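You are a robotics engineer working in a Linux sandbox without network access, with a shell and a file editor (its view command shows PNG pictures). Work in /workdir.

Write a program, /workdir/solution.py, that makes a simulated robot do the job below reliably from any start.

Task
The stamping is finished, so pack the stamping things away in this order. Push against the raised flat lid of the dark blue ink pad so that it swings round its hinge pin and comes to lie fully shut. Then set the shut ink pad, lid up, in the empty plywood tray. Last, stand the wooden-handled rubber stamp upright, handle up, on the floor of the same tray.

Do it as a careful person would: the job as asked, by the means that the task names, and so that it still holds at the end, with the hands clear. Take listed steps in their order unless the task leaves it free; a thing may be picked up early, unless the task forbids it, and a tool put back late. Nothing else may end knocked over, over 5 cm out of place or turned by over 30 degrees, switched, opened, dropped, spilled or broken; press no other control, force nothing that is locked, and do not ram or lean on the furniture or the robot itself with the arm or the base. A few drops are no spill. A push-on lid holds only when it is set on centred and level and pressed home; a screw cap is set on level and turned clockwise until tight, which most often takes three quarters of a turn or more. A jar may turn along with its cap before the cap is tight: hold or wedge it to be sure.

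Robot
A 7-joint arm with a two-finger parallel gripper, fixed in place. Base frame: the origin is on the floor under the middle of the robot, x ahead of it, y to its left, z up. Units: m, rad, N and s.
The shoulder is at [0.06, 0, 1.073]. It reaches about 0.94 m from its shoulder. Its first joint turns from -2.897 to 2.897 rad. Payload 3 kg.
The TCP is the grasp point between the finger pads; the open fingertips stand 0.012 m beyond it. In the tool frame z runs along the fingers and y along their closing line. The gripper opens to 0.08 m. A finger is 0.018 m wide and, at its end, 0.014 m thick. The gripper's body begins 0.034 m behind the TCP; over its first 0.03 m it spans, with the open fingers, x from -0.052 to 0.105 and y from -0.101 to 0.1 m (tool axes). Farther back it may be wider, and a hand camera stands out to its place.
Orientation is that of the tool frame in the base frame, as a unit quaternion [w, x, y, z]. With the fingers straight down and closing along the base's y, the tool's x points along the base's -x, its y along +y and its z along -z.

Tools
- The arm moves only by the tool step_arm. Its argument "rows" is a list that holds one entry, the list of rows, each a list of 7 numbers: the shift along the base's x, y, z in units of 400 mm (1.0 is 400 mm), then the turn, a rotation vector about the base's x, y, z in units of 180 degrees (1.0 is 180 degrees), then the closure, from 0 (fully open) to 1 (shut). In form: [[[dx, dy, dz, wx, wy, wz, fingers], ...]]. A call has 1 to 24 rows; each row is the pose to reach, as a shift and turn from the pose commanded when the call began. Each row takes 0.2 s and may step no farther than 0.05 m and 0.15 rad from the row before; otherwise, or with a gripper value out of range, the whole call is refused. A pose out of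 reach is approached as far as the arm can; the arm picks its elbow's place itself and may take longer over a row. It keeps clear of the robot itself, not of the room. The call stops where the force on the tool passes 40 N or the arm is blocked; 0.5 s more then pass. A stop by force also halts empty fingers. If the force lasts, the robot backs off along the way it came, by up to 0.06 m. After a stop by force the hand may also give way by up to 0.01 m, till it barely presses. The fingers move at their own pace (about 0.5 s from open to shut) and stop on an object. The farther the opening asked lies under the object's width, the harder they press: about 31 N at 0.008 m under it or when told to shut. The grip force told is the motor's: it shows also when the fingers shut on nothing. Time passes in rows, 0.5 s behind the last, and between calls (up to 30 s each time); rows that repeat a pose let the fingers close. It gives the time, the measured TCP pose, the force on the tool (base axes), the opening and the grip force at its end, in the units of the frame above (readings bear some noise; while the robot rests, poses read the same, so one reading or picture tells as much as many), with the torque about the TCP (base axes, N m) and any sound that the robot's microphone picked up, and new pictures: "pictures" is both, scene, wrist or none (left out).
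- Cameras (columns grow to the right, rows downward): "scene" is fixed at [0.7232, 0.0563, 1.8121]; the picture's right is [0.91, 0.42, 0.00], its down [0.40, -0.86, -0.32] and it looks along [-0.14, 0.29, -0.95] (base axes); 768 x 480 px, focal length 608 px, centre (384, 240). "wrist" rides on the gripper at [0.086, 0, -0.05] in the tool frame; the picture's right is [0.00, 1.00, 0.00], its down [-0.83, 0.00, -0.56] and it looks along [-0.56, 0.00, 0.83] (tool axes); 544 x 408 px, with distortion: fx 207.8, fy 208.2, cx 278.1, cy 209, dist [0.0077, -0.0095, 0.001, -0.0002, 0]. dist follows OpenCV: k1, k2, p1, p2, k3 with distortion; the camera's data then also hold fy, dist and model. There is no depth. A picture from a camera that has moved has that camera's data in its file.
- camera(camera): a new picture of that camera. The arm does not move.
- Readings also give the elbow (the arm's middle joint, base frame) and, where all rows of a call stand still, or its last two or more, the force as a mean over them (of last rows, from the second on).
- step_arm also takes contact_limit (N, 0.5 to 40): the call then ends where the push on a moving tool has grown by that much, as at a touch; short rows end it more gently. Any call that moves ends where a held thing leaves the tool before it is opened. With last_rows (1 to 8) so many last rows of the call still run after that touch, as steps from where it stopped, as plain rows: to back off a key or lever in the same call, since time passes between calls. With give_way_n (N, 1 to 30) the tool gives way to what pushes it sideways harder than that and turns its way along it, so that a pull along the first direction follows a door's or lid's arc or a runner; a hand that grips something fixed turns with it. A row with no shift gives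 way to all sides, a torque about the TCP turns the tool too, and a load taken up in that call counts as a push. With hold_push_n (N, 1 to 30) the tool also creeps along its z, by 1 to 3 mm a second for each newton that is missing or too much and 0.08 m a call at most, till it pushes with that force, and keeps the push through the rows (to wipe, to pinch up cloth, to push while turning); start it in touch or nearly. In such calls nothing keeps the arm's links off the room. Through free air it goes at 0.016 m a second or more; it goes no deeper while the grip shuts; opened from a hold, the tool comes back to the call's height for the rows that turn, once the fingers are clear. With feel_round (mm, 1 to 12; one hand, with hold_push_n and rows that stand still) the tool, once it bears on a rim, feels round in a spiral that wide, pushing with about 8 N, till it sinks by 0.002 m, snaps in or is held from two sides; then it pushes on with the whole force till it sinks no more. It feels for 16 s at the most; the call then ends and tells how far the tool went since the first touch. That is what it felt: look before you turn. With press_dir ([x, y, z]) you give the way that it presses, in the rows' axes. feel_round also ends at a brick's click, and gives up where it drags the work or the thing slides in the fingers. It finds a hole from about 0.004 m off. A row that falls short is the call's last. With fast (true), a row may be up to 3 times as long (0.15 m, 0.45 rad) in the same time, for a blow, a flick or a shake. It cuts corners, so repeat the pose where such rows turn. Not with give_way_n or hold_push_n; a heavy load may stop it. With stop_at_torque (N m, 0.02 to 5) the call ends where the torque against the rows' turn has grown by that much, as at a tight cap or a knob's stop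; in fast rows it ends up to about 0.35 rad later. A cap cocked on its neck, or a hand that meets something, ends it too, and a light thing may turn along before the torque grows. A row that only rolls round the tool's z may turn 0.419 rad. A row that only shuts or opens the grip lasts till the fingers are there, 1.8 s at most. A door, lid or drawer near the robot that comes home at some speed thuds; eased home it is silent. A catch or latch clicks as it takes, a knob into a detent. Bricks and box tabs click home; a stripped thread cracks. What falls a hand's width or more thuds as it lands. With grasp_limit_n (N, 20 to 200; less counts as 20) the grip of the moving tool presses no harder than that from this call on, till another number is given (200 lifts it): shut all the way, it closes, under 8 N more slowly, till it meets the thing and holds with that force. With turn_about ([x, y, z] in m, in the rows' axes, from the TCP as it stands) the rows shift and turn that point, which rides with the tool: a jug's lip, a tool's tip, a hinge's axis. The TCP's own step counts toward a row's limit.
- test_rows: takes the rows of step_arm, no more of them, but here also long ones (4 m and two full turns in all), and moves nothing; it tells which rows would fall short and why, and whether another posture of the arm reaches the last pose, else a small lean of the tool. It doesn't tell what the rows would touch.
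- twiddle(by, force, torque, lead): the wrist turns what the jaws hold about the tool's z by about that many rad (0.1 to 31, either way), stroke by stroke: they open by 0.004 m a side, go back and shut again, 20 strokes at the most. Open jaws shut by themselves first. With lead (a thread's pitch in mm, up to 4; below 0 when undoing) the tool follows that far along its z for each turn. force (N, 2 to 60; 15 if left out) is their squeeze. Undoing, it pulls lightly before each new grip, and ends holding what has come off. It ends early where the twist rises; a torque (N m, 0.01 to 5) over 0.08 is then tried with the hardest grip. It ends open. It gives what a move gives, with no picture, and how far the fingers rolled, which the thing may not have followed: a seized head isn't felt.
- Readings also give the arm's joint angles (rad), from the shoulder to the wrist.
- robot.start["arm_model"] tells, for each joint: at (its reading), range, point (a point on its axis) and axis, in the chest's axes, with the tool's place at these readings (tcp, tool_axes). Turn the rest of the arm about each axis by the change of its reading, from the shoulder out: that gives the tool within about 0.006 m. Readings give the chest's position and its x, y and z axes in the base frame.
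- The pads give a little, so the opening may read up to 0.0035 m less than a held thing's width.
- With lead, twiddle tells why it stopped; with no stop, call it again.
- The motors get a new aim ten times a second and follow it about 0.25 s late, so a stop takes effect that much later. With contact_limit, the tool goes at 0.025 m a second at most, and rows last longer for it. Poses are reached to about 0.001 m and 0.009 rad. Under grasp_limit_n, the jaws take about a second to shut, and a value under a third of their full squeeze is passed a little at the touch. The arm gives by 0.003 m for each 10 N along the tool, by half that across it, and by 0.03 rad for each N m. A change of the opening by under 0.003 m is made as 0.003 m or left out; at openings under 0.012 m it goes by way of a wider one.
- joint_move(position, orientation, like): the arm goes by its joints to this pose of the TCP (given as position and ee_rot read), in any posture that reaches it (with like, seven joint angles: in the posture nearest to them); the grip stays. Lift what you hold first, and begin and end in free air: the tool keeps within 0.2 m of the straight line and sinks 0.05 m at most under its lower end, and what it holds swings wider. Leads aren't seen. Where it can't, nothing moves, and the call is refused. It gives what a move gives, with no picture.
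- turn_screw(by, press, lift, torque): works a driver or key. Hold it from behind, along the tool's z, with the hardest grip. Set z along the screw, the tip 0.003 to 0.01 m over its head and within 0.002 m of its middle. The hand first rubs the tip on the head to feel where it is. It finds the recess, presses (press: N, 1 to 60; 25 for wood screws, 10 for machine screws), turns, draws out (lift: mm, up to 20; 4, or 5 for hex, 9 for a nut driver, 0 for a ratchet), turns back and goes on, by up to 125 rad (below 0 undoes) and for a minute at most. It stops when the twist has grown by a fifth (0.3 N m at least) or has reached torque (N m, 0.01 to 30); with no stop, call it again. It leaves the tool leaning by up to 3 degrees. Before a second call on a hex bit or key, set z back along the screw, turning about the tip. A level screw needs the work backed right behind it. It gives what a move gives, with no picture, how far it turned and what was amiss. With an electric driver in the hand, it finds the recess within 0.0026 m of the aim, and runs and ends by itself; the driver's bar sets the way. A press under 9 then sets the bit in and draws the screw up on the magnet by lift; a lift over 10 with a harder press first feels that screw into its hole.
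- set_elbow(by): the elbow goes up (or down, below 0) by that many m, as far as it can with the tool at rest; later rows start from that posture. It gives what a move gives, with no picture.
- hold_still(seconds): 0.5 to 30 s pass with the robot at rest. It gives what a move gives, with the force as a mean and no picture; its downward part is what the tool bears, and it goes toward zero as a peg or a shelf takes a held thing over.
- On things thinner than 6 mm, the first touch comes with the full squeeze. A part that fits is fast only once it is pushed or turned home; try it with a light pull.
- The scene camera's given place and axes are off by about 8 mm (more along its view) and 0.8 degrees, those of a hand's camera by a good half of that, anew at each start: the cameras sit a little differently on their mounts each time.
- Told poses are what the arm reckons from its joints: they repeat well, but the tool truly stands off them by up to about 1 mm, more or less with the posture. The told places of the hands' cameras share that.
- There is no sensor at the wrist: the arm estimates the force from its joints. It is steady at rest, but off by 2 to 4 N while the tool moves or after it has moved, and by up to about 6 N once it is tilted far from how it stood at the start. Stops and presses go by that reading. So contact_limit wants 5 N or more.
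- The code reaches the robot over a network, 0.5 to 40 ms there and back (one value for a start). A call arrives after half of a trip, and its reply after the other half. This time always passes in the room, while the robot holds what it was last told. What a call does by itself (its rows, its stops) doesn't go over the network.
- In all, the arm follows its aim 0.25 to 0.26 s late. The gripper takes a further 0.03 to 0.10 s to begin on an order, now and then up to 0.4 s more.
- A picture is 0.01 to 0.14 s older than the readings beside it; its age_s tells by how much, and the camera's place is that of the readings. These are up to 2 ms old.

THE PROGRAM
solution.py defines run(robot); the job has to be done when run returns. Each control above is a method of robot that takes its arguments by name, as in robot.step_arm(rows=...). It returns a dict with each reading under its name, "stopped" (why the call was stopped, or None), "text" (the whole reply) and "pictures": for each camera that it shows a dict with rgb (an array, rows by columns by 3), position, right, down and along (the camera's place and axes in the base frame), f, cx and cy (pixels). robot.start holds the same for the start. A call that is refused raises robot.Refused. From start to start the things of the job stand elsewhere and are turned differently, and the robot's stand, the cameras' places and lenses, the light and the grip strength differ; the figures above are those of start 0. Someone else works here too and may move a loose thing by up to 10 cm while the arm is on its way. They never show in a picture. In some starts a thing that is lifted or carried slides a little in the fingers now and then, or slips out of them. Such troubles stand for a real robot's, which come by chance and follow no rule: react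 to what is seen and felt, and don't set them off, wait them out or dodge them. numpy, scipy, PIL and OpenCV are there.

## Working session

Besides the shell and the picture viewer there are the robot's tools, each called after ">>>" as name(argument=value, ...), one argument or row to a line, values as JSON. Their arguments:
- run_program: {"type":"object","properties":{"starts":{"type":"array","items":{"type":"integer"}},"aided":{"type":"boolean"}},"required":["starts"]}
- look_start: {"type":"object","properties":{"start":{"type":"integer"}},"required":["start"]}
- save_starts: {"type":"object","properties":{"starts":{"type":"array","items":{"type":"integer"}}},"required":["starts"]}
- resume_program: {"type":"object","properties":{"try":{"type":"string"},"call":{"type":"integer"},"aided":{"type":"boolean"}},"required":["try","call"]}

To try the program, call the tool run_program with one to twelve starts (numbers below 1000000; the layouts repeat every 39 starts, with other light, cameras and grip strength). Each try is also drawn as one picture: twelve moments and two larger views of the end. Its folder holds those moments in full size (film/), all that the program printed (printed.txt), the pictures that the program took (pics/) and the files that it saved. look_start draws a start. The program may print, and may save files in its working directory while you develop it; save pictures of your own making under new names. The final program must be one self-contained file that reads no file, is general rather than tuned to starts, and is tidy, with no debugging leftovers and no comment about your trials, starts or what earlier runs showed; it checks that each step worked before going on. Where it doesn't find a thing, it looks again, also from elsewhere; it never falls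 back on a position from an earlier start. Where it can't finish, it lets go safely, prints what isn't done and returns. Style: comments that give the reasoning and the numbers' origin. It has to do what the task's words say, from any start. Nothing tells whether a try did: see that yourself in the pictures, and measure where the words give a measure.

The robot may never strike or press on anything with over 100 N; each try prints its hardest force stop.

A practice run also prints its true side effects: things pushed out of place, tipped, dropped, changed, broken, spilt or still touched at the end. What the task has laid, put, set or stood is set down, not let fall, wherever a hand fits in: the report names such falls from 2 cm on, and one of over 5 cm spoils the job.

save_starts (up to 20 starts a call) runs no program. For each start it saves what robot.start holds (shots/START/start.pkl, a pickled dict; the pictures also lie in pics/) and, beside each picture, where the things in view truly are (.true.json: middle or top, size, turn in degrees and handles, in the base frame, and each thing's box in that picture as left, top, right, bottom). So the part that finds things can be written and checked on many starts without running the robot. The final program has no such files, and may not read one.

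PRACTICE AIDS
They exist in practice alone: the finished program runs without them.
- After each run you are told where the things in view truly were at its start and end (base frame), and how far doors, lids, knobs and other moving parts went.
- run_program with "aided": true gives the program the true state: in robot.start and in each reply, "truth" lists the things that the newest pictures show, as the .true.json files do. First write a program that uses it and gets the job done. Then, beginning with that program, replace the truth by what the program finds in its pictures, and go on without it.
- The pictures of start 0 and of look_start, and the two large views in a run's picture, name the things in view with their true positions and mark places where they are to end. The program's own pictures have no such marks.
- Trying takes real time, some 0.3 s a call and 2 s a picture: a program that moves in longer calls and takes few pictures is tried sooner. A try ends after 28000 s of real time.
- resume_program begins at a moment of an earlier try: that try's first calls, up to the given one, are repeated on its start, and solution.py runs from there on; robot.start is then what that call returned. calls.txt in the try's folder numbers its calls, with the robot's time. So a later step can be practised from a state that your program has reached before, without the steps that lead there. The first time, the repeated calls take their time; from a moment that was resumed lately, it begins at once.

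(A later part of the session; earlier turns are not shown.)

```bash
cd /workdir; python3 -c "
import pickle,json,numpy as np
for i in range(40):
    s=pickle.load(open(f'shots/{i}/start.pkl','rb'))
    t=json.load(open(f'shots/{i}/pics/000_scene.true.json'))['things']
    print(i,s['position'],s['chest position'],np.round(s['pictures']['scene']['position'],2),round(s['pictures']['scene']['f']),s['pictures']['scene']['rgb'].shape,s['pictures']['wrist']['rgb'].shape,s['pictures']['wrist']['f'], s['width'])
    for x in t: print('    ',{k:v for k,v in x.items() if k not in('box','moves','shut_open','tilt')})
"
python3 -c "
import pickle,numpy as np,cv2
for b in range(5):
    ims=[]
    for i in range(b*8,b*8+8):
        s=pickle.load(open(f'shots/{i}/start.pkl','rb'))
        im=cv2.resize(s['pictures']['scene']['rgb'][:,:,::-1].copy(),(768,480))
        cv2.putText(im,str(i),(10,30),0,1,(0,0,255),2)
        ims.append(im)
    cv2.imwrite(f'm{b}.png',np.vstack([np.hstack(ims[k:k+2]) for k in range(0,8,2)]))
"
```

```text
0 [0.4211, -0.1209, 1.0057] [-0.0001, -0.0001, 1.0731] [0.72 0.06 1.81] 608 (480, 768, 3) (408, 544, 3) 207.8 0.08
     {'name': 'lid of the ink pad', 'centre': [0.911, 0.201, 0.806], 'handles': [[0.919, 0.202, 0.841]], 'axis': [-0.19, 0.98, 0.0], 'pivot': [0.898, 0.198, 0.772], 'now': 105.0}
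     {'name': 'ink pad', 'centre': [0.863, 0.192, 0.767], 'size': [0.11, 0.076, 0.014], 'yaw': -79.0, 'foot_top_z': [0.76, 0.774]}
     {'name': 'plywood tray', 'top': [0.432, 0.52, 0.765], 'size': [0.2, 0.112], 'yaw': 95.0}
     {'name': 'rubber stamp', 'centre': [0.75, 0.29, 0.795], 'size': [0.058, 0.026, 0.07], 'yaw': 73.0, 'foot_top_z': [0.76, 0.83]}
1 [0.2051, 0.4024, 1.0058] [0.0001, -0.0001, 1.0731] [0.29 0.62 1.7 ] 542 (480, 768, 3) (408, 544, 3) 207.8 0.08
     {'name': 'lid of the ink pad', 'centre': [0.433, 0.641, 0.806], 'handles': [[0.431, 0.649, 0.841]], 'axis': [-0.97, -0.24, 0.0], 'pivot': [0.436, 0.628, 0.772], 'now': 105.0}
     {'name': 'ink pad', 'centre': [0.445, 0.594, 0.767], 'size': [0.11, 0.076, 0.014], 'yaw': 14.0, 'foot_top_z': [0.76, 0.774]}
     {'name': 'plywood tray', 'top': [0.081, 0.561, 0.765], 'size': [0.2, 0.112], 'yaw': -76.0}
     {'name': 'rubber stamp', 'centre': [0.28, 0.585, 0.795], 'size': [0.058, 0.026, 0.07], 'yaw': 71.0, 'foot_top_z': [0.76, 0.83]}
     {'name': 'plywood tray', 'centre': [0.081, 0.561, 0.771], 'size': [0.22, 0.13, 0.022], 'yaw': -76.0, 'foot_top_z': [0.76, 0.782]}
2 [0.0777, 0.4551, 1.0452] [-0.0002, 0.0001, 1.073] [0.14 0.73 1.75] 659 (480, 768, 3) (408, 544, 3) 207.8 0.08
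     {'name': 'lid of the ink pad', 'centre': [0.492, 0.754, 0.806], 'handles': [[0.488, 0.761, 0.841]], 'axis': [-0.89, -0.46, 0.0], 'pivot': [0.498, 0.742, 0.772], 'now': 105.0}
     {'name': 'ink pad', 'centre': [0.514, 0.711, 0.767], 'size': [0.11, 0.076, 0.014], 'yaw': 27.0, 'foot_top_z': [0.76, 0.774]}
     {'name': 'plywood tray', 'top': [0.068, 0.589, 0.765], 'size': [0.2, 0.112], 'yaw': 55.0}
     {'name': 'rubber stamp', 'centre': [0.411, 0.553, 0.795], 'size': [0.058, 0.026, 0.07], 'yaw': 180.0, 'foot_top_z': [0.76, 0.83]}
     {'name': 'plywood tray', 'centre': [0.068, 0.589, 0.771], 'size': [0.22, 0.13, 0.022], 'yaw': 55.0, 'foot_top_z': [0.76, 0.782]}
3 [0.4382, 0.07, 0.9994] [-0.0001, 0.0, 1.073] [ 0.44 -0.01  1.84] 570 (480, 768, 3) (408, 544, 3) 207.8 0.0801
     {'name': 'lid of the ink pad', 'centre': [0.886, 0.059, 0.806], 'handles': [[0.891, 0.066, 0.841]], 'axis': [-0.75, 0.67, 0.0], 'pivot': [0.877, 0.05, 0.772], 'now': 105.0}
     {'name': 'ink pad', 'centre': [0.853, 0.023, 0.767], 'size': [0.11, 0.076, 0.014], 'yaw': -42.0, 'foot_top_z': [0.76, 0.774]}
     {'name': 'plywood tray', 'top': [0.301, 0.55, 0.765], 'size': [0.2, 0.112], 'yaw': 169.0}
     {'name': 'rubber stamp', 'centre': [0.61, 0.247, 0.795], 'size': [0.058, 0.026, 0.07], 'yaw': -133.0, 'foot_top_z': [0.76, 0.83]}
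4 [0.5354, -0.0498, 1.0127] [-0.0, 0.0002, 1.0728] [0.48 0.31 1.76] 527 (480, 768, 3) (408, 544, 3) 207.8 0.0799
     {'name': 'lid of the ink pad', 'centre': [0.646, 0.18, 0.806], 'handles': [[0.648, 0.189, 0.841]], 'axis': [-0.97, 0.23, 0.0], 'pivot': [0.644, 0.168, 0.772], 'now': 105.0}
     {'name': 'ink pad', 'centre': [0.635, 0.133, 0.767], 'size': [0.11, 0.076, 0.014], 'yaw': -13.0, 'foot_top_z': [0.76, 0.774]}
     {'name': 'plywood tray', 'top': [0.284, 0.549, 0.765], 'size': [0.2, 0.112], 'yaw': 33.0}
     {'name': 'rubber stamp', 'centre': [0.64, 0.398, 0.795], 'size': [0.058, 0.026, 0.07], 'yaw': 133.0, 'foot_top_z': [0.76, 0.83]}
5 [0.2074, 0.5104, 1.0118] [0.0, -0.0001, 1.0728] [0.37 0.7  1.62] 629 (480, 768, 3) (408, 544, 3) 207.8 0.08
     {'name': 'lid of the ink pad', 'centre': [0.365, 0.534, 0.806], 'handles': [[0.372, 0.53, 0.841]], 'axis': [0.42, 0.91, 0.0], 'pivot': [0.353, 0.539, 0.772], 'now': 105.0}
     {'name': 'ink pad', 'centre': [0.32, 0.554, 0.767], 'size': [0.11, 0.076, 0.014], 'yaw': -115.0, 'foot_top_z': [0.76, 0.774]}
     {'name': 'plywood tray', 'top': [0.045, 0.651, 0.765], 'size': [0.2, 0.112], 'yaw': 135.0}
     {'name': 'rubber stamp', 'centre': [0.144, 0.738, 0.795], 'size': [0.058, 0.026, 0.07], 'yaw': -32.0, 'foot_top_z': [0.76, 0.83]}
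     {'name': 'plywood tray', 'centre': [0.045, 0.651, 0.771], 'size': [0.22, 0.13, 0.022], 'yaw': 135.0, 'foot_top_z': [0.76, 0.782]}
     {'name': 'bar of buffing compound', 'centre': [0.396, 0.764, 0.771], 'size': [0.028, 0.095, 0.022], 'yaw': -31.0, 'foot_top_z': [0.76, 0.782]}
     {'name': 'yellow rag', 'centre': [0.486, 0.647, 0.762], 'corners': [[0.567, 0.659, 0.765], [0.471, 0.729, 0.763], [0.399, 0.636, 0.762], [0.495, 0.561, 0.761]], 'top_z': 0.767, 'own_corners': [[0.399, 0.636, 0.762], [0.495, 0.561, 0.761], [0.567, 0.659, 0.765], [0.471, 0.729, 0.763]], 'lies_open': 0.95}
     {'name': 'lid', 'centre': [0.325, 0.856, 0.78], 'size': [0.082, 0.082, 0.01], 'yaw': -33.0, 'foot_top_z': [0.775, 0.785]}
     {'name': 'tin of paste wax', 'centre': [0.325, 0.856, 0.77], 'size': [0.074, 0.074, 0.021], 'yaw': -33.0, 'foot_top_z': [0.76, 0.781]}
     {'name': 'left eye shield of the buffer', 'centre': [0.496, 0.85, 0.954], 'handles': [[0.476, 0.829, 0.954]], 'axis': [-0.71, 0.71, 0.0], 'pivot': [0.511, 0.865, 0.954], 'now': -0.0}
6 [0.0015, 0.3864, 1.0645] [-0.0001, -0.0002, 1.0731] [0.32 0.18 1.72] 659 (480, 768, 3) (408, 544, 3) 207.8 0.08
     {'name': 'lid of the ink pad', 'centre': [0.523, 0.549, 0.806], 'handles': [[0.516, 0.555, 0.841]], 'axis': [-0.6, -0.8, 0.0], 'pivot': [0.533, 0.542, 0.772], 'now': 105.0}
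     {'name': 'ink pad', 'centre': [0.562, 0.52, 0.767], 'size': [0.11, 0.076, 0.014], 'yaw': 53.0, 'foot_top_z': [0.76, 0.774]}
     {'name': 'plywood tray', 'top': [0.023, 0.586, 0.765], 'size': [0.2, 0.112], 'yaw': 8.0}
     {'name': 'rubber stamp', 'centre': [0.252, 0.545, 0.795], 'size': [0.058, 0.026, 0.07], 'yaw': -59.0, 'foot_top_z': [0.76, 0.83]}
     {'name': 'plywood tray', 'centre': [0.023, 0.586, 0.771], 'size': [0.22, 0.13, 0.022], 'yaw': 8.0, 'foot_top_z': [0.76, 0.782]}
7 [0.4165, 0.3743, 1.0041] [0.0001, -0.0001, 1.0729] [0.74 0.54 1.73] 600 (480, 768, 3) (408, 544, 3) 207.8 0.08
     {'name': 'lid of the ink pad', 'centre': [0.833, 0.056, 0.806], 'handles': [[0.841, 0.054, 0.841]], 'axis': [0.24, 0.97, 0.0], 'pivot': [0.821, 0.059, 0.772], 'now': 105.0}
     {'name': 'ink pad', 'centre': [0.786, 0.068, 0.767], 'size': [0.11, 0.076, 0.014], 'yaw': -104.0, 'foot_top_z': [0.76, 0.774]}
     {'name': 'plywood tray', 'top': [0.411, 0.559, 0.765], 'size': [0.2, 0.112], 'yaw': -143.0}
     {'name': 'rubber stamp', 'centre': [0.542, 0.313, 0.795], 'size': [0.058, 0.026, 0.07], 'yaw': 150.0, 'foot_top_z': [0.76, 0.83]}
     {'name': 'plywood tray', 'centre': [0.411, 0.559, 0.771], 'size': [0.22, 0.13, 0.022], 'yaw': -143.0, 'foot_top_z': [0.76, 0.782]}
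     {'name': 'padauk pipe bowl', 'centre': [0.622, 0.669, 0.776], 'size': [0.045, 0.034, 0.035], 'yaw': -130.0, 'foot_top_z': [0.753, 0.799]}
     {'name': 'oblong dish', 'centre': [0.653, 0.66, 0.769], 'size': [0.224, 0.11, 0.017], 'yaw': -43.0, 'foot_top_z': [0.761, 0.778]}
8 [0.2642, 0.3732, 0.9864] [-0.0, -0.0001, 1.073] [0.68 0.35 2.16] 659 (480, 768, 3) (408, 544, 3) 207.8 0.08
     {'name': 'lid of the ink pad', 'centre': [0.887, 0.247, 0.806], 'handles': [[0.883, 0.255, 0.841]], 'axis': [-0.89, -0.45, 0.0], 'pivot': [0.893, 0.235, 0.772], 'now': 105.0}
     {'name': 'ink pad', 'centre': [0.909, 0.203, 0.767], 'size': [0.11, 0.076, 0.014], 'yaw': 27.0, 'foot_top_z': [0.76, 0.774]}
     {'name': 'plywood tray', 'top': [0.44, 0.526, 0.765], 'size': [0.2, 0.112], 'yaw': -5.0}
     {'name': 'rubber stamp', 'centre': [0.624, 0.288, 0.795], 'size': [0.058, 0.026, 0.07], 'yaw': 156.0, 'foot_top_z': [0.76, 0.83]}
     {'name': 'plywood tray', 'centre': [0.44, 0.526, 0.771], 'size': [0.22, 0.13, 0.022], 'yaw': -5.0, 'foot_top_z': [0.76, 0.782]}
9 [0.3715, 0.1238, 1.0812] [-0.0, 0.0001, 1.0729] [0.75 0.14 1.76] 436 (480, 768, 3) (408, 544, 3) 207.8 0.08
     {'name': 'lid of the ink pad', 'centre': [0.875, 0.175, 0.806], 'handles': [[0.883, 0.172, 0.841]], 'axis': [0.41, 0.91, 0.0], 'pivot': [0.864, 0.18, 0.772], 'now': 105.0}
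     {'name': 'ink pad', 'centre': [0.831, 0.195, 0.767], 'size': [0.11, 0.076, 0.014], 'yaw': -114.0, 'foot_top_z': [0.76, 0.774]}
     {'name': 'plywood tray', 'top': [0.381, 0.527, 0.765], 'size': [0.2, 0.112], 'yaw': 74.0}
     {'name': 'rubber stamp', 'centre': [0.668, 0.164, 0.795], 'size': [0.058, 0.026, 0.07], 'yaw': 162.0, 'foot_top_z': [0.76, 0.83]}
10 [0.2517, 0.37, 0.9731] [-0.0, -0.0001, 1.0731] [0.76 0.45 1.76] 503 (480, 768, 3) (408, 544, 3) 207.8 0.08
     {'name': 'lid of the ink pad', 'centre': [0.828, 0.313, 0.806], 'handles': [[0.827, 0.322, 0.841]], 'axis': [-0.99, -0.13, 0.0], 'pivot': [0.83, 0.301, 0.772], 'now': 105.0}
     {'name': 'ink pad', 'centre': [0.834, 0.265, 0.767], 'size': [0.11, 0.076, 0.014], 'yaw': 7.0, 'foot_top_z': [0.76, 0.774]}
     {'name': 'plywood tray', 'top': [0.382, 0.533, 0.765], 'size': [0.2, 0.112], 'yaw': 49.0}
     {'name': 'rubber stamp', 'centre': [0.716, 0.153, 0.795], 'size': [0.058, 0.026, 0.07], 'yaw': 49.0, 'foot_top_z': [0.76, 0.83]}
     {'name': 'plywood tray', 'centre': [0.382, 0.533, 0.771], 'size': [0.22, 0.13, 0.022], 'yaw': 49.0, 'foot_top_z': [0.76, 0.782]}
11 [0.4678, 0.0528, 1.0488] [-0.0, 0.0, 1.073] [0.56 0.13 1.8 ] 533 (480, 768, 3) (408, 544, 3) 207.8 0.08
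     {'name': 'lid of the ink pad', 'centre': [0.785, 0.172, 0.806], 'handles': [[0.784, 0.181, 0.841]], 'axis': [-0.99, -0.11, 0.0], 'pivot': [0.786, 0.159, 0.772], 'now': 105.0}
     {'name': 'ink pad', 'centre': [0.79, 0.124, 0.767], 'size': [0.11, 0.076, 0.014], 'yaw': 7.0, 'foot_top_z': [0.76, 0.774]}
     {'name': 'plywood tray', 'top': [0.334, 0.494, 0.765], 'size': [0.2, 0.112], 'yaw': 81.0}
     {'name': 'rubber stamp', 'centre': [0.6, 0.105, 0.795], 'size': [0.058, 0.026, 0.07], 'yaw': -6.0, 'foot_top_z': [0.76, 0.83]}
12 [0.4008, 0.3903, 1.0423] [0.0, 0.0001, 1.0729] [0.13 0.38 2.07] 602 (480, 768, 3) (408, 544, 3) 207.8 0.0802
     {'name': 'lid of the ink pad', 'centre': [0.754, 0.163, 0.806], 'handles': [[0.76, 0.17, 0.841]], 'axis': [-0.74, 0.67, 0.0], 'pivot': [0.745, 0.154, 0.772], 'now': 105.0}
     {'name': 'ink pad', 'centre': [0.721, 0.127, 0.767], 'size': [0.11, 0.076, 0.014], 'yaw': -42.0, 'foot_top_z': [0.76, 0.774]}
     {'name': 'plywood tray', 'top': [0.323, 0.46, 0.765], 'size': [0.2, 0.112], 'yaw': 132.0}
     {'name': 'rubber stamp', 'centre': [0.573, 0.176, 0.795], 'size': [0.058, 0.026, 0.07], 'yaw': -38.0, 'foot_top_z': [0.76, 0.83]}
     {'name': 'plywood tray', 'centre': [0.323, 0.46, 0.771], 'size': [0.22, 0.13, 0.022], 'yaw': 132.0, 'foot_top_z': [0.76, 0.782]}
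     {'name': 'padauk pipe bowl', 'centre': [0.551, 0.598, 0.776], 'size': [0.045, 0.034, 0.035], 'yaw': -130.0, 'foot_top_z': [0.753, 0.799]}
     {'name': 'pat of beeswax', 'centre': [0.633, 0.524, 0.769], 'size': [0.026, 0.021, 0.008], 'yaw': -80.0, 'foot_top_z': [0.765, 0.773]}
     {'name': 'oblong dish', 'centre': [0.582, 0.589, 0.769], 'size': [0.224, 0.11, 0.017], 'yaw': -43.0, 'foot_top_z': [0.761, 0.778]}
     {'name': 'padauk pipe stem', 'centre': [0.622, 0.582, 0.776], 'size': [0.045, 0.034, 0.022], 'yaw': 131.0, 'foot_top_z': [0.765, 0.787]}
     {'name': 'paper towel', 'centre': [0.587, 0.636, 0.76], 'corners': [[0.863, 0.559, 0.763], [0.509, 0.912, 0.76], [0.311, 0.714, 0.761], [0.665, 0.361, 0.762]], 'top_z': 0.763, 'own_corners': [[0.311, 0.714, 0.761], [0.665, 0.361, 0.762], [0.863, 0.559, 0.763], [0.509, 0.912, 0.76]], 'lies_open': 1.0}
     {'name': 'blue polishing cloth', 'centre': [0.601, 0.643, 0.773], 'corners': [[0.632, 0.648, 0.765], [0.594, 0.678, 0.768], [0.566, 0.635, 0.767], [0.607, 0.609, 0.77]], 'top_z': 0.78, 'own_corners': [[0.566, 0.635, 0.767], [0.607, 0.609, 0.77], [0.632, 0.648, 0.765], [0.594, 0.678, 0.768]], 'lies_open': 0.94}
     {'name': 'rubber ring', 'centre': [0.431, 0.743, 0.785], 'corners': [[0.438, 0.745, 0.796], [0.425, 0.741, 0.773], [0.425, 0.741, 0.773], [0.438, 0.745, 0.796]], 'top_z': 0.802}
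     {'name': 'bloodwood pipe stem', 'centre': [0.419, 0.754, 0.794], 'size': [0.045, 0.034, 0.022], 'yaw': 18.0, 'foot_top_z': [0.783, 0.805]}
     {'name': 'rubber ring', 'centre': [0.653, 0.633, 0.762], 'corners': [[0.661, 0.641, 0.762], [0.646, 0.642, 0.762], [0.645, 0.625, 0.762], [0.66, 0.624, 0.762]], 'top_z': 0.762}
13 [0.2736, 0.4201, 1.0099] [-0.0001, 0.0001, 1.0729] [0.3  0.49 1.78] 442 (480, 768, 3) (408, 544, 3) 207.8 0.08
     {'name': 'lid of the ink pad', 'centre': [0.872, 0.226, 0.806], 'handles': [[0.88, 0.23, 0.841]], 'axis': [-0.49, 0.87, 0.0], 'pivot': [0.861, 0.22, 0.772], 'now': 105.0}
     {'name': 'ink pad', 'centre': [0.83, 0.202, 0.767], 'size': [0.11, 0.076, 0.014], 'yaw': -61.0, 'foot_top_z': [0.76, 0.774]}
     {'name': 'plywood tray', 'top': [0.338, 0.513, 0.765], 'size': [0.2, 0.112], 'yaw': 90.0}
     {'name': 'rubber stamp', 'centre': [0.585, 0.158, 0.795], 'size': [0.058, 0.026, 0.07], 'yaw': 25.0, 'foot_top_z': [0.76, 0.83]}
     {'name': 'plywood tray', 'centre': [0.338, 0.513, 0.771], 'size': [0.22, 0.13, 0.022], 'yaw': 90.0, 'foot_top_z': [0.76, 0.782]}
14 [0.2396, 0.3339, 0.9961] [-0.0001, 0.0002, 1.073] [0.56 0.08 1.71] 634 (480, 768, 3) (408, 544, 3) 207.8 0.0801
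     {'name': 'lid of the ink pad', 'centre': [0.768, 0.134, 0.806], 'handles': [[0.776, 0.132, 0.841]], 'axis': [0.28, 0.96, 0.0], 'pivot': [0.756, 0.138, 0.772], 'now': 105.0}
     {'name': 'ink pad', 'centre': [0.722, 0.148, 0.767], 'size': [0.11, 0.076, 0.014], 'yaw': -106.0, 'foot_top_z': [0.76, 0.774]}
     {'name': 'plywood tray', 'top': [0.409, 0.469, 0.765], 'size': [0.2, 0.112], 'yaw': -72.0}
     {'name': 'rubber stamp', 'centre': [0.64, 0.288, 0.795], 'size': [0.058, 0.026, 0.07], 'yaw': -149.0, 'foot_top_z': [0.76, 0.83]}
     {'name': 'plywood tray', 'centre': [0.409, 0.469, 0.771], 'size': [0.22, 0.13, 0.022], 'yaw': -72.0, 'foot_top_z': [0.76, 0.782]}
15 [-0.0635, 0.3893, 0.9814] [-0.0001, -0.0, 1.0731] [0.41 0.47 1.8 ] 659 (480, 768, 3) (408, 544, 3) 207.8 0.08
     {'name': 'lid of the ink pad', 'centre': [0.631, 0.629, 0.806], 'handles': [[0.625, 0.635, 0.841]], 'axis': [-0.68, -0.73, 0.0], 'pivot': [0.641, 0.621, 0.772], 'now': 105.0}
     {'name': 'ink pad', 'centre': [0.667, 0.596, 0.767], 'size': [0.11, 0.076, 0.014], 'yaw': 47.0, 'foot_top_z': [0.76, 0.774]}
     {'name': 'plywood tray', 'top': [0.066, 0.656, 0.765], 'size': [0.2, 0.112], 'yaw': 87.0}
     {'name': 'rubber stamp', 'centre': [0.18, 0.556, 0.795], 'size': [0.058, 0.026, 0.07], 'yaw': -5.0, 'foot_top_z': [0.76, 0.83]}
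     {'name': 'plywood tray', 'centre': [0.066, 0.656, 0.771], 'size': [0.22, 0.13, 0.022], 'yaw': 87.0, 'foot_top_z': [0.76, 0.782]}
16 [0.364, 0.3996, 1.0365] [-0.0, -0.0002, 1.0728] [0.53 0.6  1.71] 637 (480, 768, 3) (408, 544, 3) 207.8 0.0801
     {'name': 'lid of the ink pad', 'centre': [0.831, 0.156, 0.806], 'handles': [[0.84, 0.157, 0.841]], 'axis': [-0.08, 1.0, 0.0], 'pivot': [0.819, 0.155, 0.772], 'now': 105.0}
< truncated lines 110-132 >
..., 3) 207.8 0.08
     {'name': 'lid of the ink pad', 'centre': [0.787, 0.218, 0.806], 'handles': [[0.796, 0.218, 0.841]], 'axis': [0.05, 1.0, 0.0], 'pivot': [0.774, 0.219, 0.772], 'now': 105.0}
     {'name': 'ink pad', 'centre': [0.738, 0.221, 0.767], 'size': [0.11, 0.076, 0.014], 'yaw': -93.0, 'foot_top_z': [0.76, 0.774]}
     {'name': 'plywood tray', 'top': [0.184, 0.622, 0.765], 'size': [0.2, 0.112], 'yaw': -71.0}
     {'name': 'rubber stamp', 'centre': [0.51, 0.394, 0.795], 'size': [0.058, 0.026, 0.07], 'yaw': -5.0, 'foot_top_z': [0.76, 0.83]}
21 [0.4159, 0.0969, 1.0795] [0.0001, -0.0001, 1.073] [0.43 0.26 1.78] 524 (480, 768, 3) (408, 544, 3) 207.8 0.0801
     {'name': 'lid of the ink pad', 'centre': [0.666, 0.25, 0.806], 'handles': [[0.663, 0.258, 0.841]], 'axis': [-0.95, -0.3, 0.0], 'pivot': [0.67, 0.237, 0.772], 'now': 105.0}
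     {'name': 'ink pad', 'centre': [0.68, 0.203, 0.767], 'size': [0.11, 0.076, 0.014], 'yaw': 17.0, 'foot_top_z': [0.76, 0.774]}
     {'name': 'plywood tray', 'top': [0.279, 0.526, 0.765], 'size': [0.2, 0.112], 'yaw': 132.0}
     {'name': 'rubber stamp', 'centre': [0.614, 0.344, 0.795], 'size': [0.058, 0.026, 0.07], 'yaw': 150.0, 'foot_top_z': [0.76, 0.83]}
22 [0.4529, 0.2332, 1.0368] [0.0001, 0.0002, 1.073] [0.56 0.5  1.77] 632 (480, 768, 3) (408, 544, 3) 207.8 0.08
     {'name': 'lid of the ink pad', 'centre': [0.856, 0.055, 0.806], 'handles': [[0.854, 0.063, 0.841]], 'axis': [-0.98, -0.22, 0.0], 'pivot': [0.859, 0.042, 0.772], 'now': 105.0}
     {'name': 'ink pad', 'centre': [0.867, 0.007, 0.767], 'size': [0.11, 0.076, 0.014], 'yaw': 12.0, 'foot_top_z': [0.76, 0.774]}
     {'name': 'plywood tray', 'top': [0.433, 0.466, 0.765], 'size': [0.2, 0.112], 'yaw': -70.0}
     {'name': 'rubber stamp', 'centre': [0.655, 0.289, 0.795], 'size': [0.058, 0.026, 0.07], 'yaw': -64.0, 'foot_top_z': [0.76, 0.83]}
     {'name': 'plywood tray', 'centre': [0.433, 0.466, 0.771], 'size': [0.22, 0.13, 0.022], 'yaw': -70.0, 'foot_top_z': [0.76, 0.782]}
23 [0.51, 0.231, 0.9839] [-0.0, -0.0, 1.0729] [0.02 0.3  1.72] 513 (480, 768, 3) (408, 544, 3) 207.8 0.0799
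     {'name': 'lid of the ink pad', 'centre': [0.496, 0.633, 0.806], 'handles': [[0.495, 0.641, 0.841]], 'axis': [-0.99, -0.15, 0.0], 'pivot': [0.498, 0.62, 0.772], 'now': 105.0}
     {'name': 'ink pad', 'centre': [0.504, 0.585, 0.767], 'size': [0.11, 0.076, 0.014], 'yaw': 9.0, 'foot_top_z': [0.76, 0.774]}
     {'name': 'plywood tray', 'top': [-0.001, 0.647, 0.765], 'size': [0.2, 0.112], 'yaw': 41.0}
     {'name': 'rubber stamp', 'centre': [0.178, 0.637, 0.795], 'size': [0.058, 0.026, 0.07], 'yaw': -130.0, 'foot_top_z': [0.76, 0.83]}
24 [0.3857, 0.1085, 1.063] [-0.0001, 0.0, 1.073] [0.41 0.34 1.92] 406 (480, 768, 3) (408, 544, 3) 207.8 0.08
     {'name': 'lid of the ink pad', 'centre': [0.746, 0.202, 0.806], 'handles': [[0.746, 0.211, 0.841]], 'axis': [-1.0, -0.01, 0.0], 'pivot': [0.746, 0.189, 0.772], 'now': 105.0}
     {'name': 'ink pad', 'centre': [0.747, 0.153, 0.767], 'size': [0.11, 0.076, 0.014], 'yaw': 0.0, 'foot_top_z': [0.76, 0.774]}
     {'name': 'plywood tray', 'top': [0.1, 0.66, 0.765], 'size': [0.2, 0.112], 'yaw': -50.0}
     {'name': 'rubber stamp', 'centre': [0.389, 0.405, 0.795], 'size': [0.058, 0.026, 0.07], 'yaw': 0.0, 'foot_top_z': [0.76, 0.83]}
25 [0.1609, 0.5174, 0.9793] [0.0001, 0.0, 1.0731] [0.09 0.53 1.66] 634 (480, 768, 3) (408, 544, 3) 207.8 0.08
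     {'name': 'lid of the ink pad', 'centre': [0.446, 0.755, 0.806], 'handles': [[0.44, 0.762, 0.841]], 'axis': [-0.73, -0.69, 0.0], 'pivot': [0.455, 0.746, 0.772], 'now': 105.0}
     {'name': 'ink pad', 'centre': [0.48, 0.72, 0.767], 'size': [0.11, 0.076, 0.014], 'yaw': 44.0, 'foot_top_z': [0.76, 0.774]}
     {'name': 'plywood tray', 'top': [0.179, 0.684, 0.765], 'size': [0.2, 0.112], 'yaw': 93.0}
     {'name': 'rubber stamp', 'centre': [0.334, 0.763, 0.795], 'size': [0.058, 0.026, 0.07], 'yaw': 177.0, 'foot_top_z': [0.76, 0.83]}
     {'name': 'plywood tray', 'centre': [0.179, 0.684, 0.771], 'size': [0.22, 0.13, 0.022], 'yaw': 93.0, 'foot_top_z': [0.76, 0.782]}
26 [0.4011, -0.274, 0.9874] [0.0002, 0.0, 1.0729] [ 0.46 -0.26  1.85] 594 (480, 768, 3) (408, 544, 3) 207.8 0.0801
     {'name': 'lid of the ink pad', 'centre': [0.681, -0.588, 0.806], 'handles': [[0.687, -0.582, 0.841]], 'axis': [-0.64, 0.77, 0.0], 'pivot': [0.671, -0.596, 0.772], 'now': 105.0}
     {'name': 'ink pad', 'centre': [0.643, -0.619, 0.767], 'size': [0.11, 0.076, 0.014], 'yaw': -50.0, 'foot_top_z': [0.76, 0.774]}
     {'name': 'plywood tray', 'top': [0.585, 0.037, 0.765], 'size': [0.2, 0.112], 'yaw': 87.0}
     {'name': 'rubber stamp', 'centre': [0.571, -0.238, 0.795], 'size': [0.058, 0.026, 0.07], 'yaw': -161.0, 'foot_top_z': [0.76, 0.83]}
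     {'name': 'plywood tray', 'centre': [0.585, 0.037, 0.771], 'size': [0.22, 0.13, 0.022], 'yaw': 87.0, 'foot_top_z': [0.76, 0.782]}
27 [0.1002, 0.5203, 1.0448] [-0.0, 0.0, 1.073] [0.32 0.34 1.7 ] 659 (480, 768, 3) (408, 544, 3) 207.8 0.08
     {'name': 'lid of the ink pad', 'centre': [0.58, 0.661, 0.806], 'handles': [[0.573, 0.666, 0.841]], 'axis': [-0.56, -0.83, 0.0], 'pivot': [0.591, 0.654, 0.772], 'now': 105.0}
     {'name': 'ink pad', 'centre': [0.621, 0.634, 0.767], 'size': [0.11, 0.076, 0.014], 'yaw': 56.0, 'foot_top_z': [0.76, 0.774]}
     {'name': 'plywood tray', 'top': [0.24, 0.6, 0.765], 'size': [0.2, 0.112], 'yaw': 90.0}
     {'name': 'rubber stamp', 'centre': [0.363, 0.672, 0.795], 'size': [0.058, 0.026, 0.07], 'yaw': -91.0, 'foot_top_z': [0.76, 0.83]}
     {'name': 'plywood tray', 'centre': [0.24, 0.6, 0.771], 'size': [0.22, 0.13, 0.022], 'yaw': 90.0, 'foot_top_z': [0.76, 0.782]}
     {'name': 'padauk pipe bowl', 'centre': [0.067, 0.863, 0.776], 'size': [0.045, 0.034, 0.035], 'yaw': -85.0, 'foot_top_z': [0.753, 0.799]}
28 [0.0148, 0.4391, 1.0015] [-0.0001, 0.0001, 1.0729] [0.39 0.77 1.63] 615 (480, 768, 3) (408, 544, 3) 207.8 0.0799
     {'name': 'lid of the ink pad', 'centre': [0.382, 0.66, 0.806], 'handles': [[0.38, 0.669, 0.841]], 'axis': [-0.98, -0.19, 0.0], 'pivot': [0.384, 0.648, 0.772], 'now': 105.0}
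     {'name': 'ink pad', 'centre': [0.391, 0.613, 0.767], 'size': [0.11, 0.076, 0.014], 'yaw': 11.0, 'foot_top_z': [0.76, 0.774]}
     {'name': 'plywood tray', 'top': [0.023, 0.596, 0.765], 'size': [0.2, 0.112], 'yaw': -131.0}
     {'name': 'rubber stamp', 'centre': [0.404, 0.536, 0.795], 'size': [0.058, 0.026, 0.07], 'yaw': 8.0, 'foot_top_z': [0.76, 0.83]}
     {'name': 'plywood tray', 'centre': [0.023, 0.596, 0.771], 'size': [0.22, 0.13, 0.022], 'yaw': -131.0, 'foot_top_z': [0.76, 0.782]}
     {'name': 'padauk pipe bowl', 'centre': [0.017, 0.813, 0.776], 'size': [0.045, 0.034, 0.035], 'yaw': -85.0, 'foot_top_z': [0.753, 0.799]}
29 [0.4253, 0.335, 1.0205] [0.0, 0.0, 1.073] [0.35 0.7  1.71] 509 (480, 768, 3) (408, 544, 3) 207.8 0.0801
     {'name': 'lid of the ink pad', 'centre': [0.364, 0.776, 0.806], 'handles': [[0.361, 0.784, 0.841]], 'axis': [-0.93, -0.38, 0.0], 'pivot': [0.369, 0.764, 0.772], 'now': 105.0}
     {'name': 'ink pad', 'centre': [0.382, 0.731, 0.767], 'size': [0.11, 0.076, 0.014], 'yaw': 22.0, 'foot_top_z': [0.76, 0.774]}
     {'name': 'plywood tray', 'top': [0.073, 0.66, 0.765], 'size': [0.2, 0.112], 'yaw': 33.0}
     {'name': 'rubber stamp', 'centre': [0.265, 0.72, 0.795], 'size': [0.058, 0.026, 0.07], 'yaw': -86.0, 'foot_top_z': [0.76, 0.83]}
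30 [0.4829, -0.048, 1.0621] [-0.0001, 0.0, 1.0732] [0.46 0.36 1.75] 659 (480, 768, 3) (408, 544, 3) 207.8 0.08
     {'name': 'lid of the ink pad', 'centre': [0.65, 0.165, 0.806], 'handles': [[0.653, 0.173, 0.841]], 'axis': [-0.92, 0.39, 0.0], 'pivot': [0.645, 0.153, 0.772], 'now': 105.0}
     {'name': 'ink pad', 'centre': [0.631, 0.12, 0.767], 'size': [0.11, 0.076, 0.014], 'yaw': -23.0, 'foot_top_z': [0.76, 0.774]}
     {'name': 'plywood tray', 'top': [0.359, 0.437, 0.765], 'size': [0.2, 0.112], 'yaw': 143.0}
     {'name': 'rubber stamp', 'centre': [0.794, 0.159, 0.795], 'size': [0.058, 0.026, 0.07], 'yaw': 69.0, 'foot_top_z': [0.76, 0.83]}
31 [0.3908, 0.401, 1.0476] [0.0001, 0.0001, 1.0729] [0.56 0.28 1.7 ] 659 (480, 768, 3) (408, 544, 3) 207.8 0.08
     {'name': 'lid of the ink pad', 'centre': [0.714, 0.124, 0.806], 'handles': [[0.723, 0.124, 0.841]], 'axis': [0.03, 1.0, 0.0], 'pivot': [0.701, 0.124, 0.772], 'now': 105.0}
     {'name': 'ink pad', 'centre': [0.666, 0.125, 0.767], 'size': [0.11, 0.076, 0.014], 'yaw': -92.0, 'foot_top_z': [0.76, 0.774]}
     {'name': 'plywood tray', 'top': [0.412, 0.441, 0.765], 'size': [0.2, 0.112], 'yaw': 6.0}
     {'name': 'rubber stamp', 'centre': [0.764, 0.231, 0.795], 'size': [0.058, 0.026, 0.07], 'yaw': 31.0, 'foot_top_z': [0.76, 0.83]}
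     {'name': 'plywood tray', 'centre': [0.412, 0.441, 0.771], 'size': [0.22, 0.13, 0.022], 'yaw': 6.0, 'foot_top_z': [0.76, 0.782]}
     {'name': 'padauk pipe bowl', 'centre': [0.586, 0.633, 0.776], 'size': [0.045, 0.034, 0.035], 'yaw': -130.0, 'foot_top_z': [0.753, 0.799]}
     {'name': 'pat of beeswax', 'centre': [0.669, 0.56, 0.769], 'size': [0.026, 0.021, 0.008], 'yaw': -80.0, 'foot_top_z': [0.765, 0.773]}
     {'name': 'oblong dish', 'centre': [0.617, 0.625, 0.769], 'size': [0.224, 0.11, 0.017], 'yaw': -43.0, 'foot_top_z': [0.761, 0.778]}
     {'name': 'padauk pipe stem', 'centre': [0.658, 0.617, 0.776], 'size': [0.045, 0.034, 0.022], 'yaw': 131.0, 'foot_top_z': [0.765, 0.787]}
32 [0.4844, -0.0257, 0.9958] [0.0, -0.0001, 1.073] [0.38 0.53 1.8 ] 532 (480, 768, 3) (408, 544, 3) 207.8 0.08
     {'name': 'lid of the ink pad', 'centre': [0.69, 0.319, 0.806], 'handles': [[0.699, 0.317, 0.841]], 'axis': [0.24, 0.97, 0.0], 'pivot': [0.678, 0.322, 0.772], 'now': 105.0}
     {'name': 'ink pad', 'centre': [0.643, 0.331, 0.767], 'size': [0.11, 0.076, 0.014], 'yaw': -104.0, 'foot_top_z': [0.76, 0.774]}
     {'name': 'plywood tray', 'top': [0.267, 0.674, 0.765], 'size': [0.2, 0.112], 'yaw': 134.0}
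     {'name': 'rubber stamp', 'centre': [0.463, 0.585, 0.795], 'size': [0.058, 0.026, 0.07], 'yaw': 132.0, 'foot_top_z': [0.76, 0.83]}
33 [0.1766, 0.4391, 1.0269] [0.0, 0.0001, 1.0732] [0.28 0.93 1.7 ] 659 (480, 768, 3) (408, 544, 3) 207.8 0.0801
     {'name': 'lid of the ink pad', 'centre': [0.555, 0.73, 0.806], 'handles': [[0.551, 0.737, 0.841]], 'axis': [-0.84, -0.55, 0.0], 'pivot': [0.562, 0.719, 0.772], 'now': 105.0}
     {'name': 'ink pad', 'centre': [0.582, 0.689, 0.767], 'size': [0.11, 0.076, 0.014], 'yaw': 33.0, 'foot_top_z': [0.76, 0.774]}
     {'name': 'plywood tray', 'top': [0.093, 0.638, 0.765], 'size': [0.2, 0.112], 'yaw': -34.0}
     {'name': 'rubber stamp', 'centre': [0.319, 0.63, 0.795], 'size': [0.058, 0.026, 0.07], 'yaw': 15.0, 'foot_top_z': [0.76, 0.83]}
     {'name': 'plywood tray', 'centre': [0.093, 0.638, 0.771], 'size': [0.22, 0.13, 0.022], 'yaw': -34.0, 'foot_top_z': [0.76, 0.782]}
34 [0.3421, 0.344, 1.067] [0.0, -0.0, 1.073] [0.49 0.4  1.83] 479 (480, 768, 3) (408, 544, 3) 207.8 0.08
     {'name': 'lid of the ink pad', 'centre': [0.824, 0.027, 0.806], 'handles': [[0.833, 0.028, 0.841]], 'axis': [-0.19, 0.98, 0.0], 'pivot': [0.812, 0.024, 0.772], 'now': 105.0}
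     {'name': 'ink pad', 'centre': [0.777, 0.017, 0.767], 'size': [0.11, 0.076, 0.014], 'yaw': -79.0, 'foot_top_z': [0.76, 0.774]}
     {'name': 'plywood tray', 'top': [0.364, 0.6, 0.765], 'size': [0.2, 0.112], 'yaw': -36.0}
     {'name': 'rubber stamp', 'centre': [0.646, 0.332, 0.795], 'size': [0.058, 0.026, 0.07], 'yaw': -83.0, 'foot_top_z': [0.76, 0.83]}
     {'name': 'plywood tray', 'centre': [0.364, 0.6, 0.771], 'size': [0.22, 0.13, 0.022], 'yaw': -36.0, 'foot_top_z': [0.76, 0.782]}
35 [0.4155, 0.1349, 1.051] [0.0001, 0.0001, 1.0729] [0.62 0.22 1.83] 359 (480, 768, 3) (408, 544, 3) 207.8 0.0799
     {'name': 'lid of the ink pad', 'centre': [0.842, 0.094, 0.806], 'handles': [[0.851, 0.092, 0.841]], 'axis': [0.22, 0.98, 0.0], 'pivot': [0.83, 0.097, 0.772], 'now': 105.0}
     {'name': 'ink pad', 'centre': [0.795, 0.105, 0.767], 'size': [0.11, 0.076, 0.014], 'yaw': -103.0, 'foot_top_z': [0.76, 0.774]}
     {'name': 'plywood tray', 'top': [0.317, 0.591, 0.765], 'size': [0.2, 0.112], 'yaw': 176.0}
     {'name': 'rubber stamp', 'centre': [0.686, 0.149, 0.795], 'size': [0.058, 0.026, 0.07], 'yaw': -179.0, 'foot_top_z': [0.76, 0.83]}
36 [0.4852, 0.0004, 1.0258] [-0.0, -0.0, 1.0731] [0.3  0.32 1.76] 430 (480, 768, 3) (408, 544, 3) 207.8 0.0801
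     {'name': 'lid of the ink pad', 'centre': [0.755, 0.278, 0.806], 'handles': [[0.758, 0.286, 0.841]], 'axis': [-0.94, 0.34, 0.0], 'pivot': [0.751, 0.266, 0.772], 'now': 105.0}
     {'name': 'ink pad', 'centre': [0.739, 0.232, 0.767], 'size': [0.11, 0.076, 0.014], 'yaw': -20.0, 'foot_top_z': [0.76, 0.774]}
     {'name': 'plywood tray', 'top': [0.337, 0.495, 0.765], 'size': [0.2, 0.112], 'yaw': -35.0}
     {'name': 'rubber stamp', 'centre': [0.665, 0.322, 0.795], 'size': [0.058, 0.026, 0.07], 'yaw': 160.0, 'foot_top_z': [0.76, 0.83]}
37 [0.4028, 0.2705, 1.0412] [0.0, -0.0002, 1.073] [0.13 0.49 1.74] 414 (480, 768, 3) (408, 544, 3) 207.8 0.08
     {'name': 'lid of the ink pad', 'centre': [0.512, 0.668, 0.806], 'handles': [[0.515, 0.676, 0.841]], 'axis': [-0.94, 0.35, 0.0], 'pivot': [0.507, 0.656, 0.772], 'now': 105.0}
     {'name': 'ink pad', 'centre': [0.495, 0.623, 0.767], 'size': [0.11, 0.076, 0.014], 'yaw': -20.0, 'foot_top_z': [0.76, 0.774]}
     {'name': 'plywood tray', 'top': [0.047, 0.614, 0.765], 'size': [0.2, 0.112], 'yaw': 18.0}
     {'name': 'rubber stamp', 'centre': [0.333, 0.757, 0.795], 'size': [0.058, 0.026, 0.07], 'yaw': -136.0, 'foot_top_z': [0.76, 0.83]}
38 [0.5019, -0.0503, 1.0145] [-0.0001, 0.0, 1.073] [0.49 0.61 1.81] 569 (480, 768, 3) (408, 544, 3) 207.8 0.08
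     {'name': 'lid of the ink pad', 'centre': [0.765, 0.195, 0.806], 'handles': [[0.774, 0.193, 0.841]], 'axis': [0.22, 0.98, 0.0], 'pivot': [0.753, 0.198, 0.772], 'now': 105.0}
     {'name': 'ink pad', 'centre': [0.718, 0.205, 0.767], 'size': [0.11, 0.076, 0.014], 'yaw': -103.0, 'foot_top_z': [0.76, 0.774]}
     {'name': 'plywood tray', 'top': [0.165, 0.622, 0.765], 'size': [0.2, 0.112], 'yaw': 54.0}
     {'name': 'rubber stamp', 'centre': [0.529, 0.345, 0.795], 'size': [0.058, 0.026, 0.07], 'yaw': -124.0, 'foot_top_z': [0.76, 0.83]}
39 [0.1786, 0.4207, 1.0728] [0.0, 0.0002, 1.073] [0.61 0.12 1.78] 650 (480, 768, 3) (408, 544, 3) 207.8 0.08
     {'name': 'lid of the ink pad', 'centre': [0.911, 0.201, 0.806], 'handles': [[0.919, 0.202, 0.841]], 'axis': [-0.19, 0.98, 0.0], 'pivot': [0.898, 0.198, 0.772], 'now': 105.0}
     {'name': 'ink pad', 'centre': [0.863, 0.192, 0.767], 'size': [0.11, 0.076, 0.014], 'yaw': -79.0, 'foot_top_z': [0.76, 0.774]}
     {'name': 'plywood tray', 'top': [0.432, 0.52, 0.765], 'size': [0.2, 0.112], 'yaw': 95.0}
     {'name': 'rubber stamp', 'centre': [0.75, 0.29, 0.795], 'size': [0.058, 0.026, 0.07], 'yaw': 73.0, 'foot_top_z': [0.76, 0.83]}
     {'name': 'plywood tray', 'centre': [0.432, 0.52, 0.771], 'size': [0.22, 0.13, 0.022], 'yaw': 95.0, 'foot_top_z': [0.76, 0.782]}
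```

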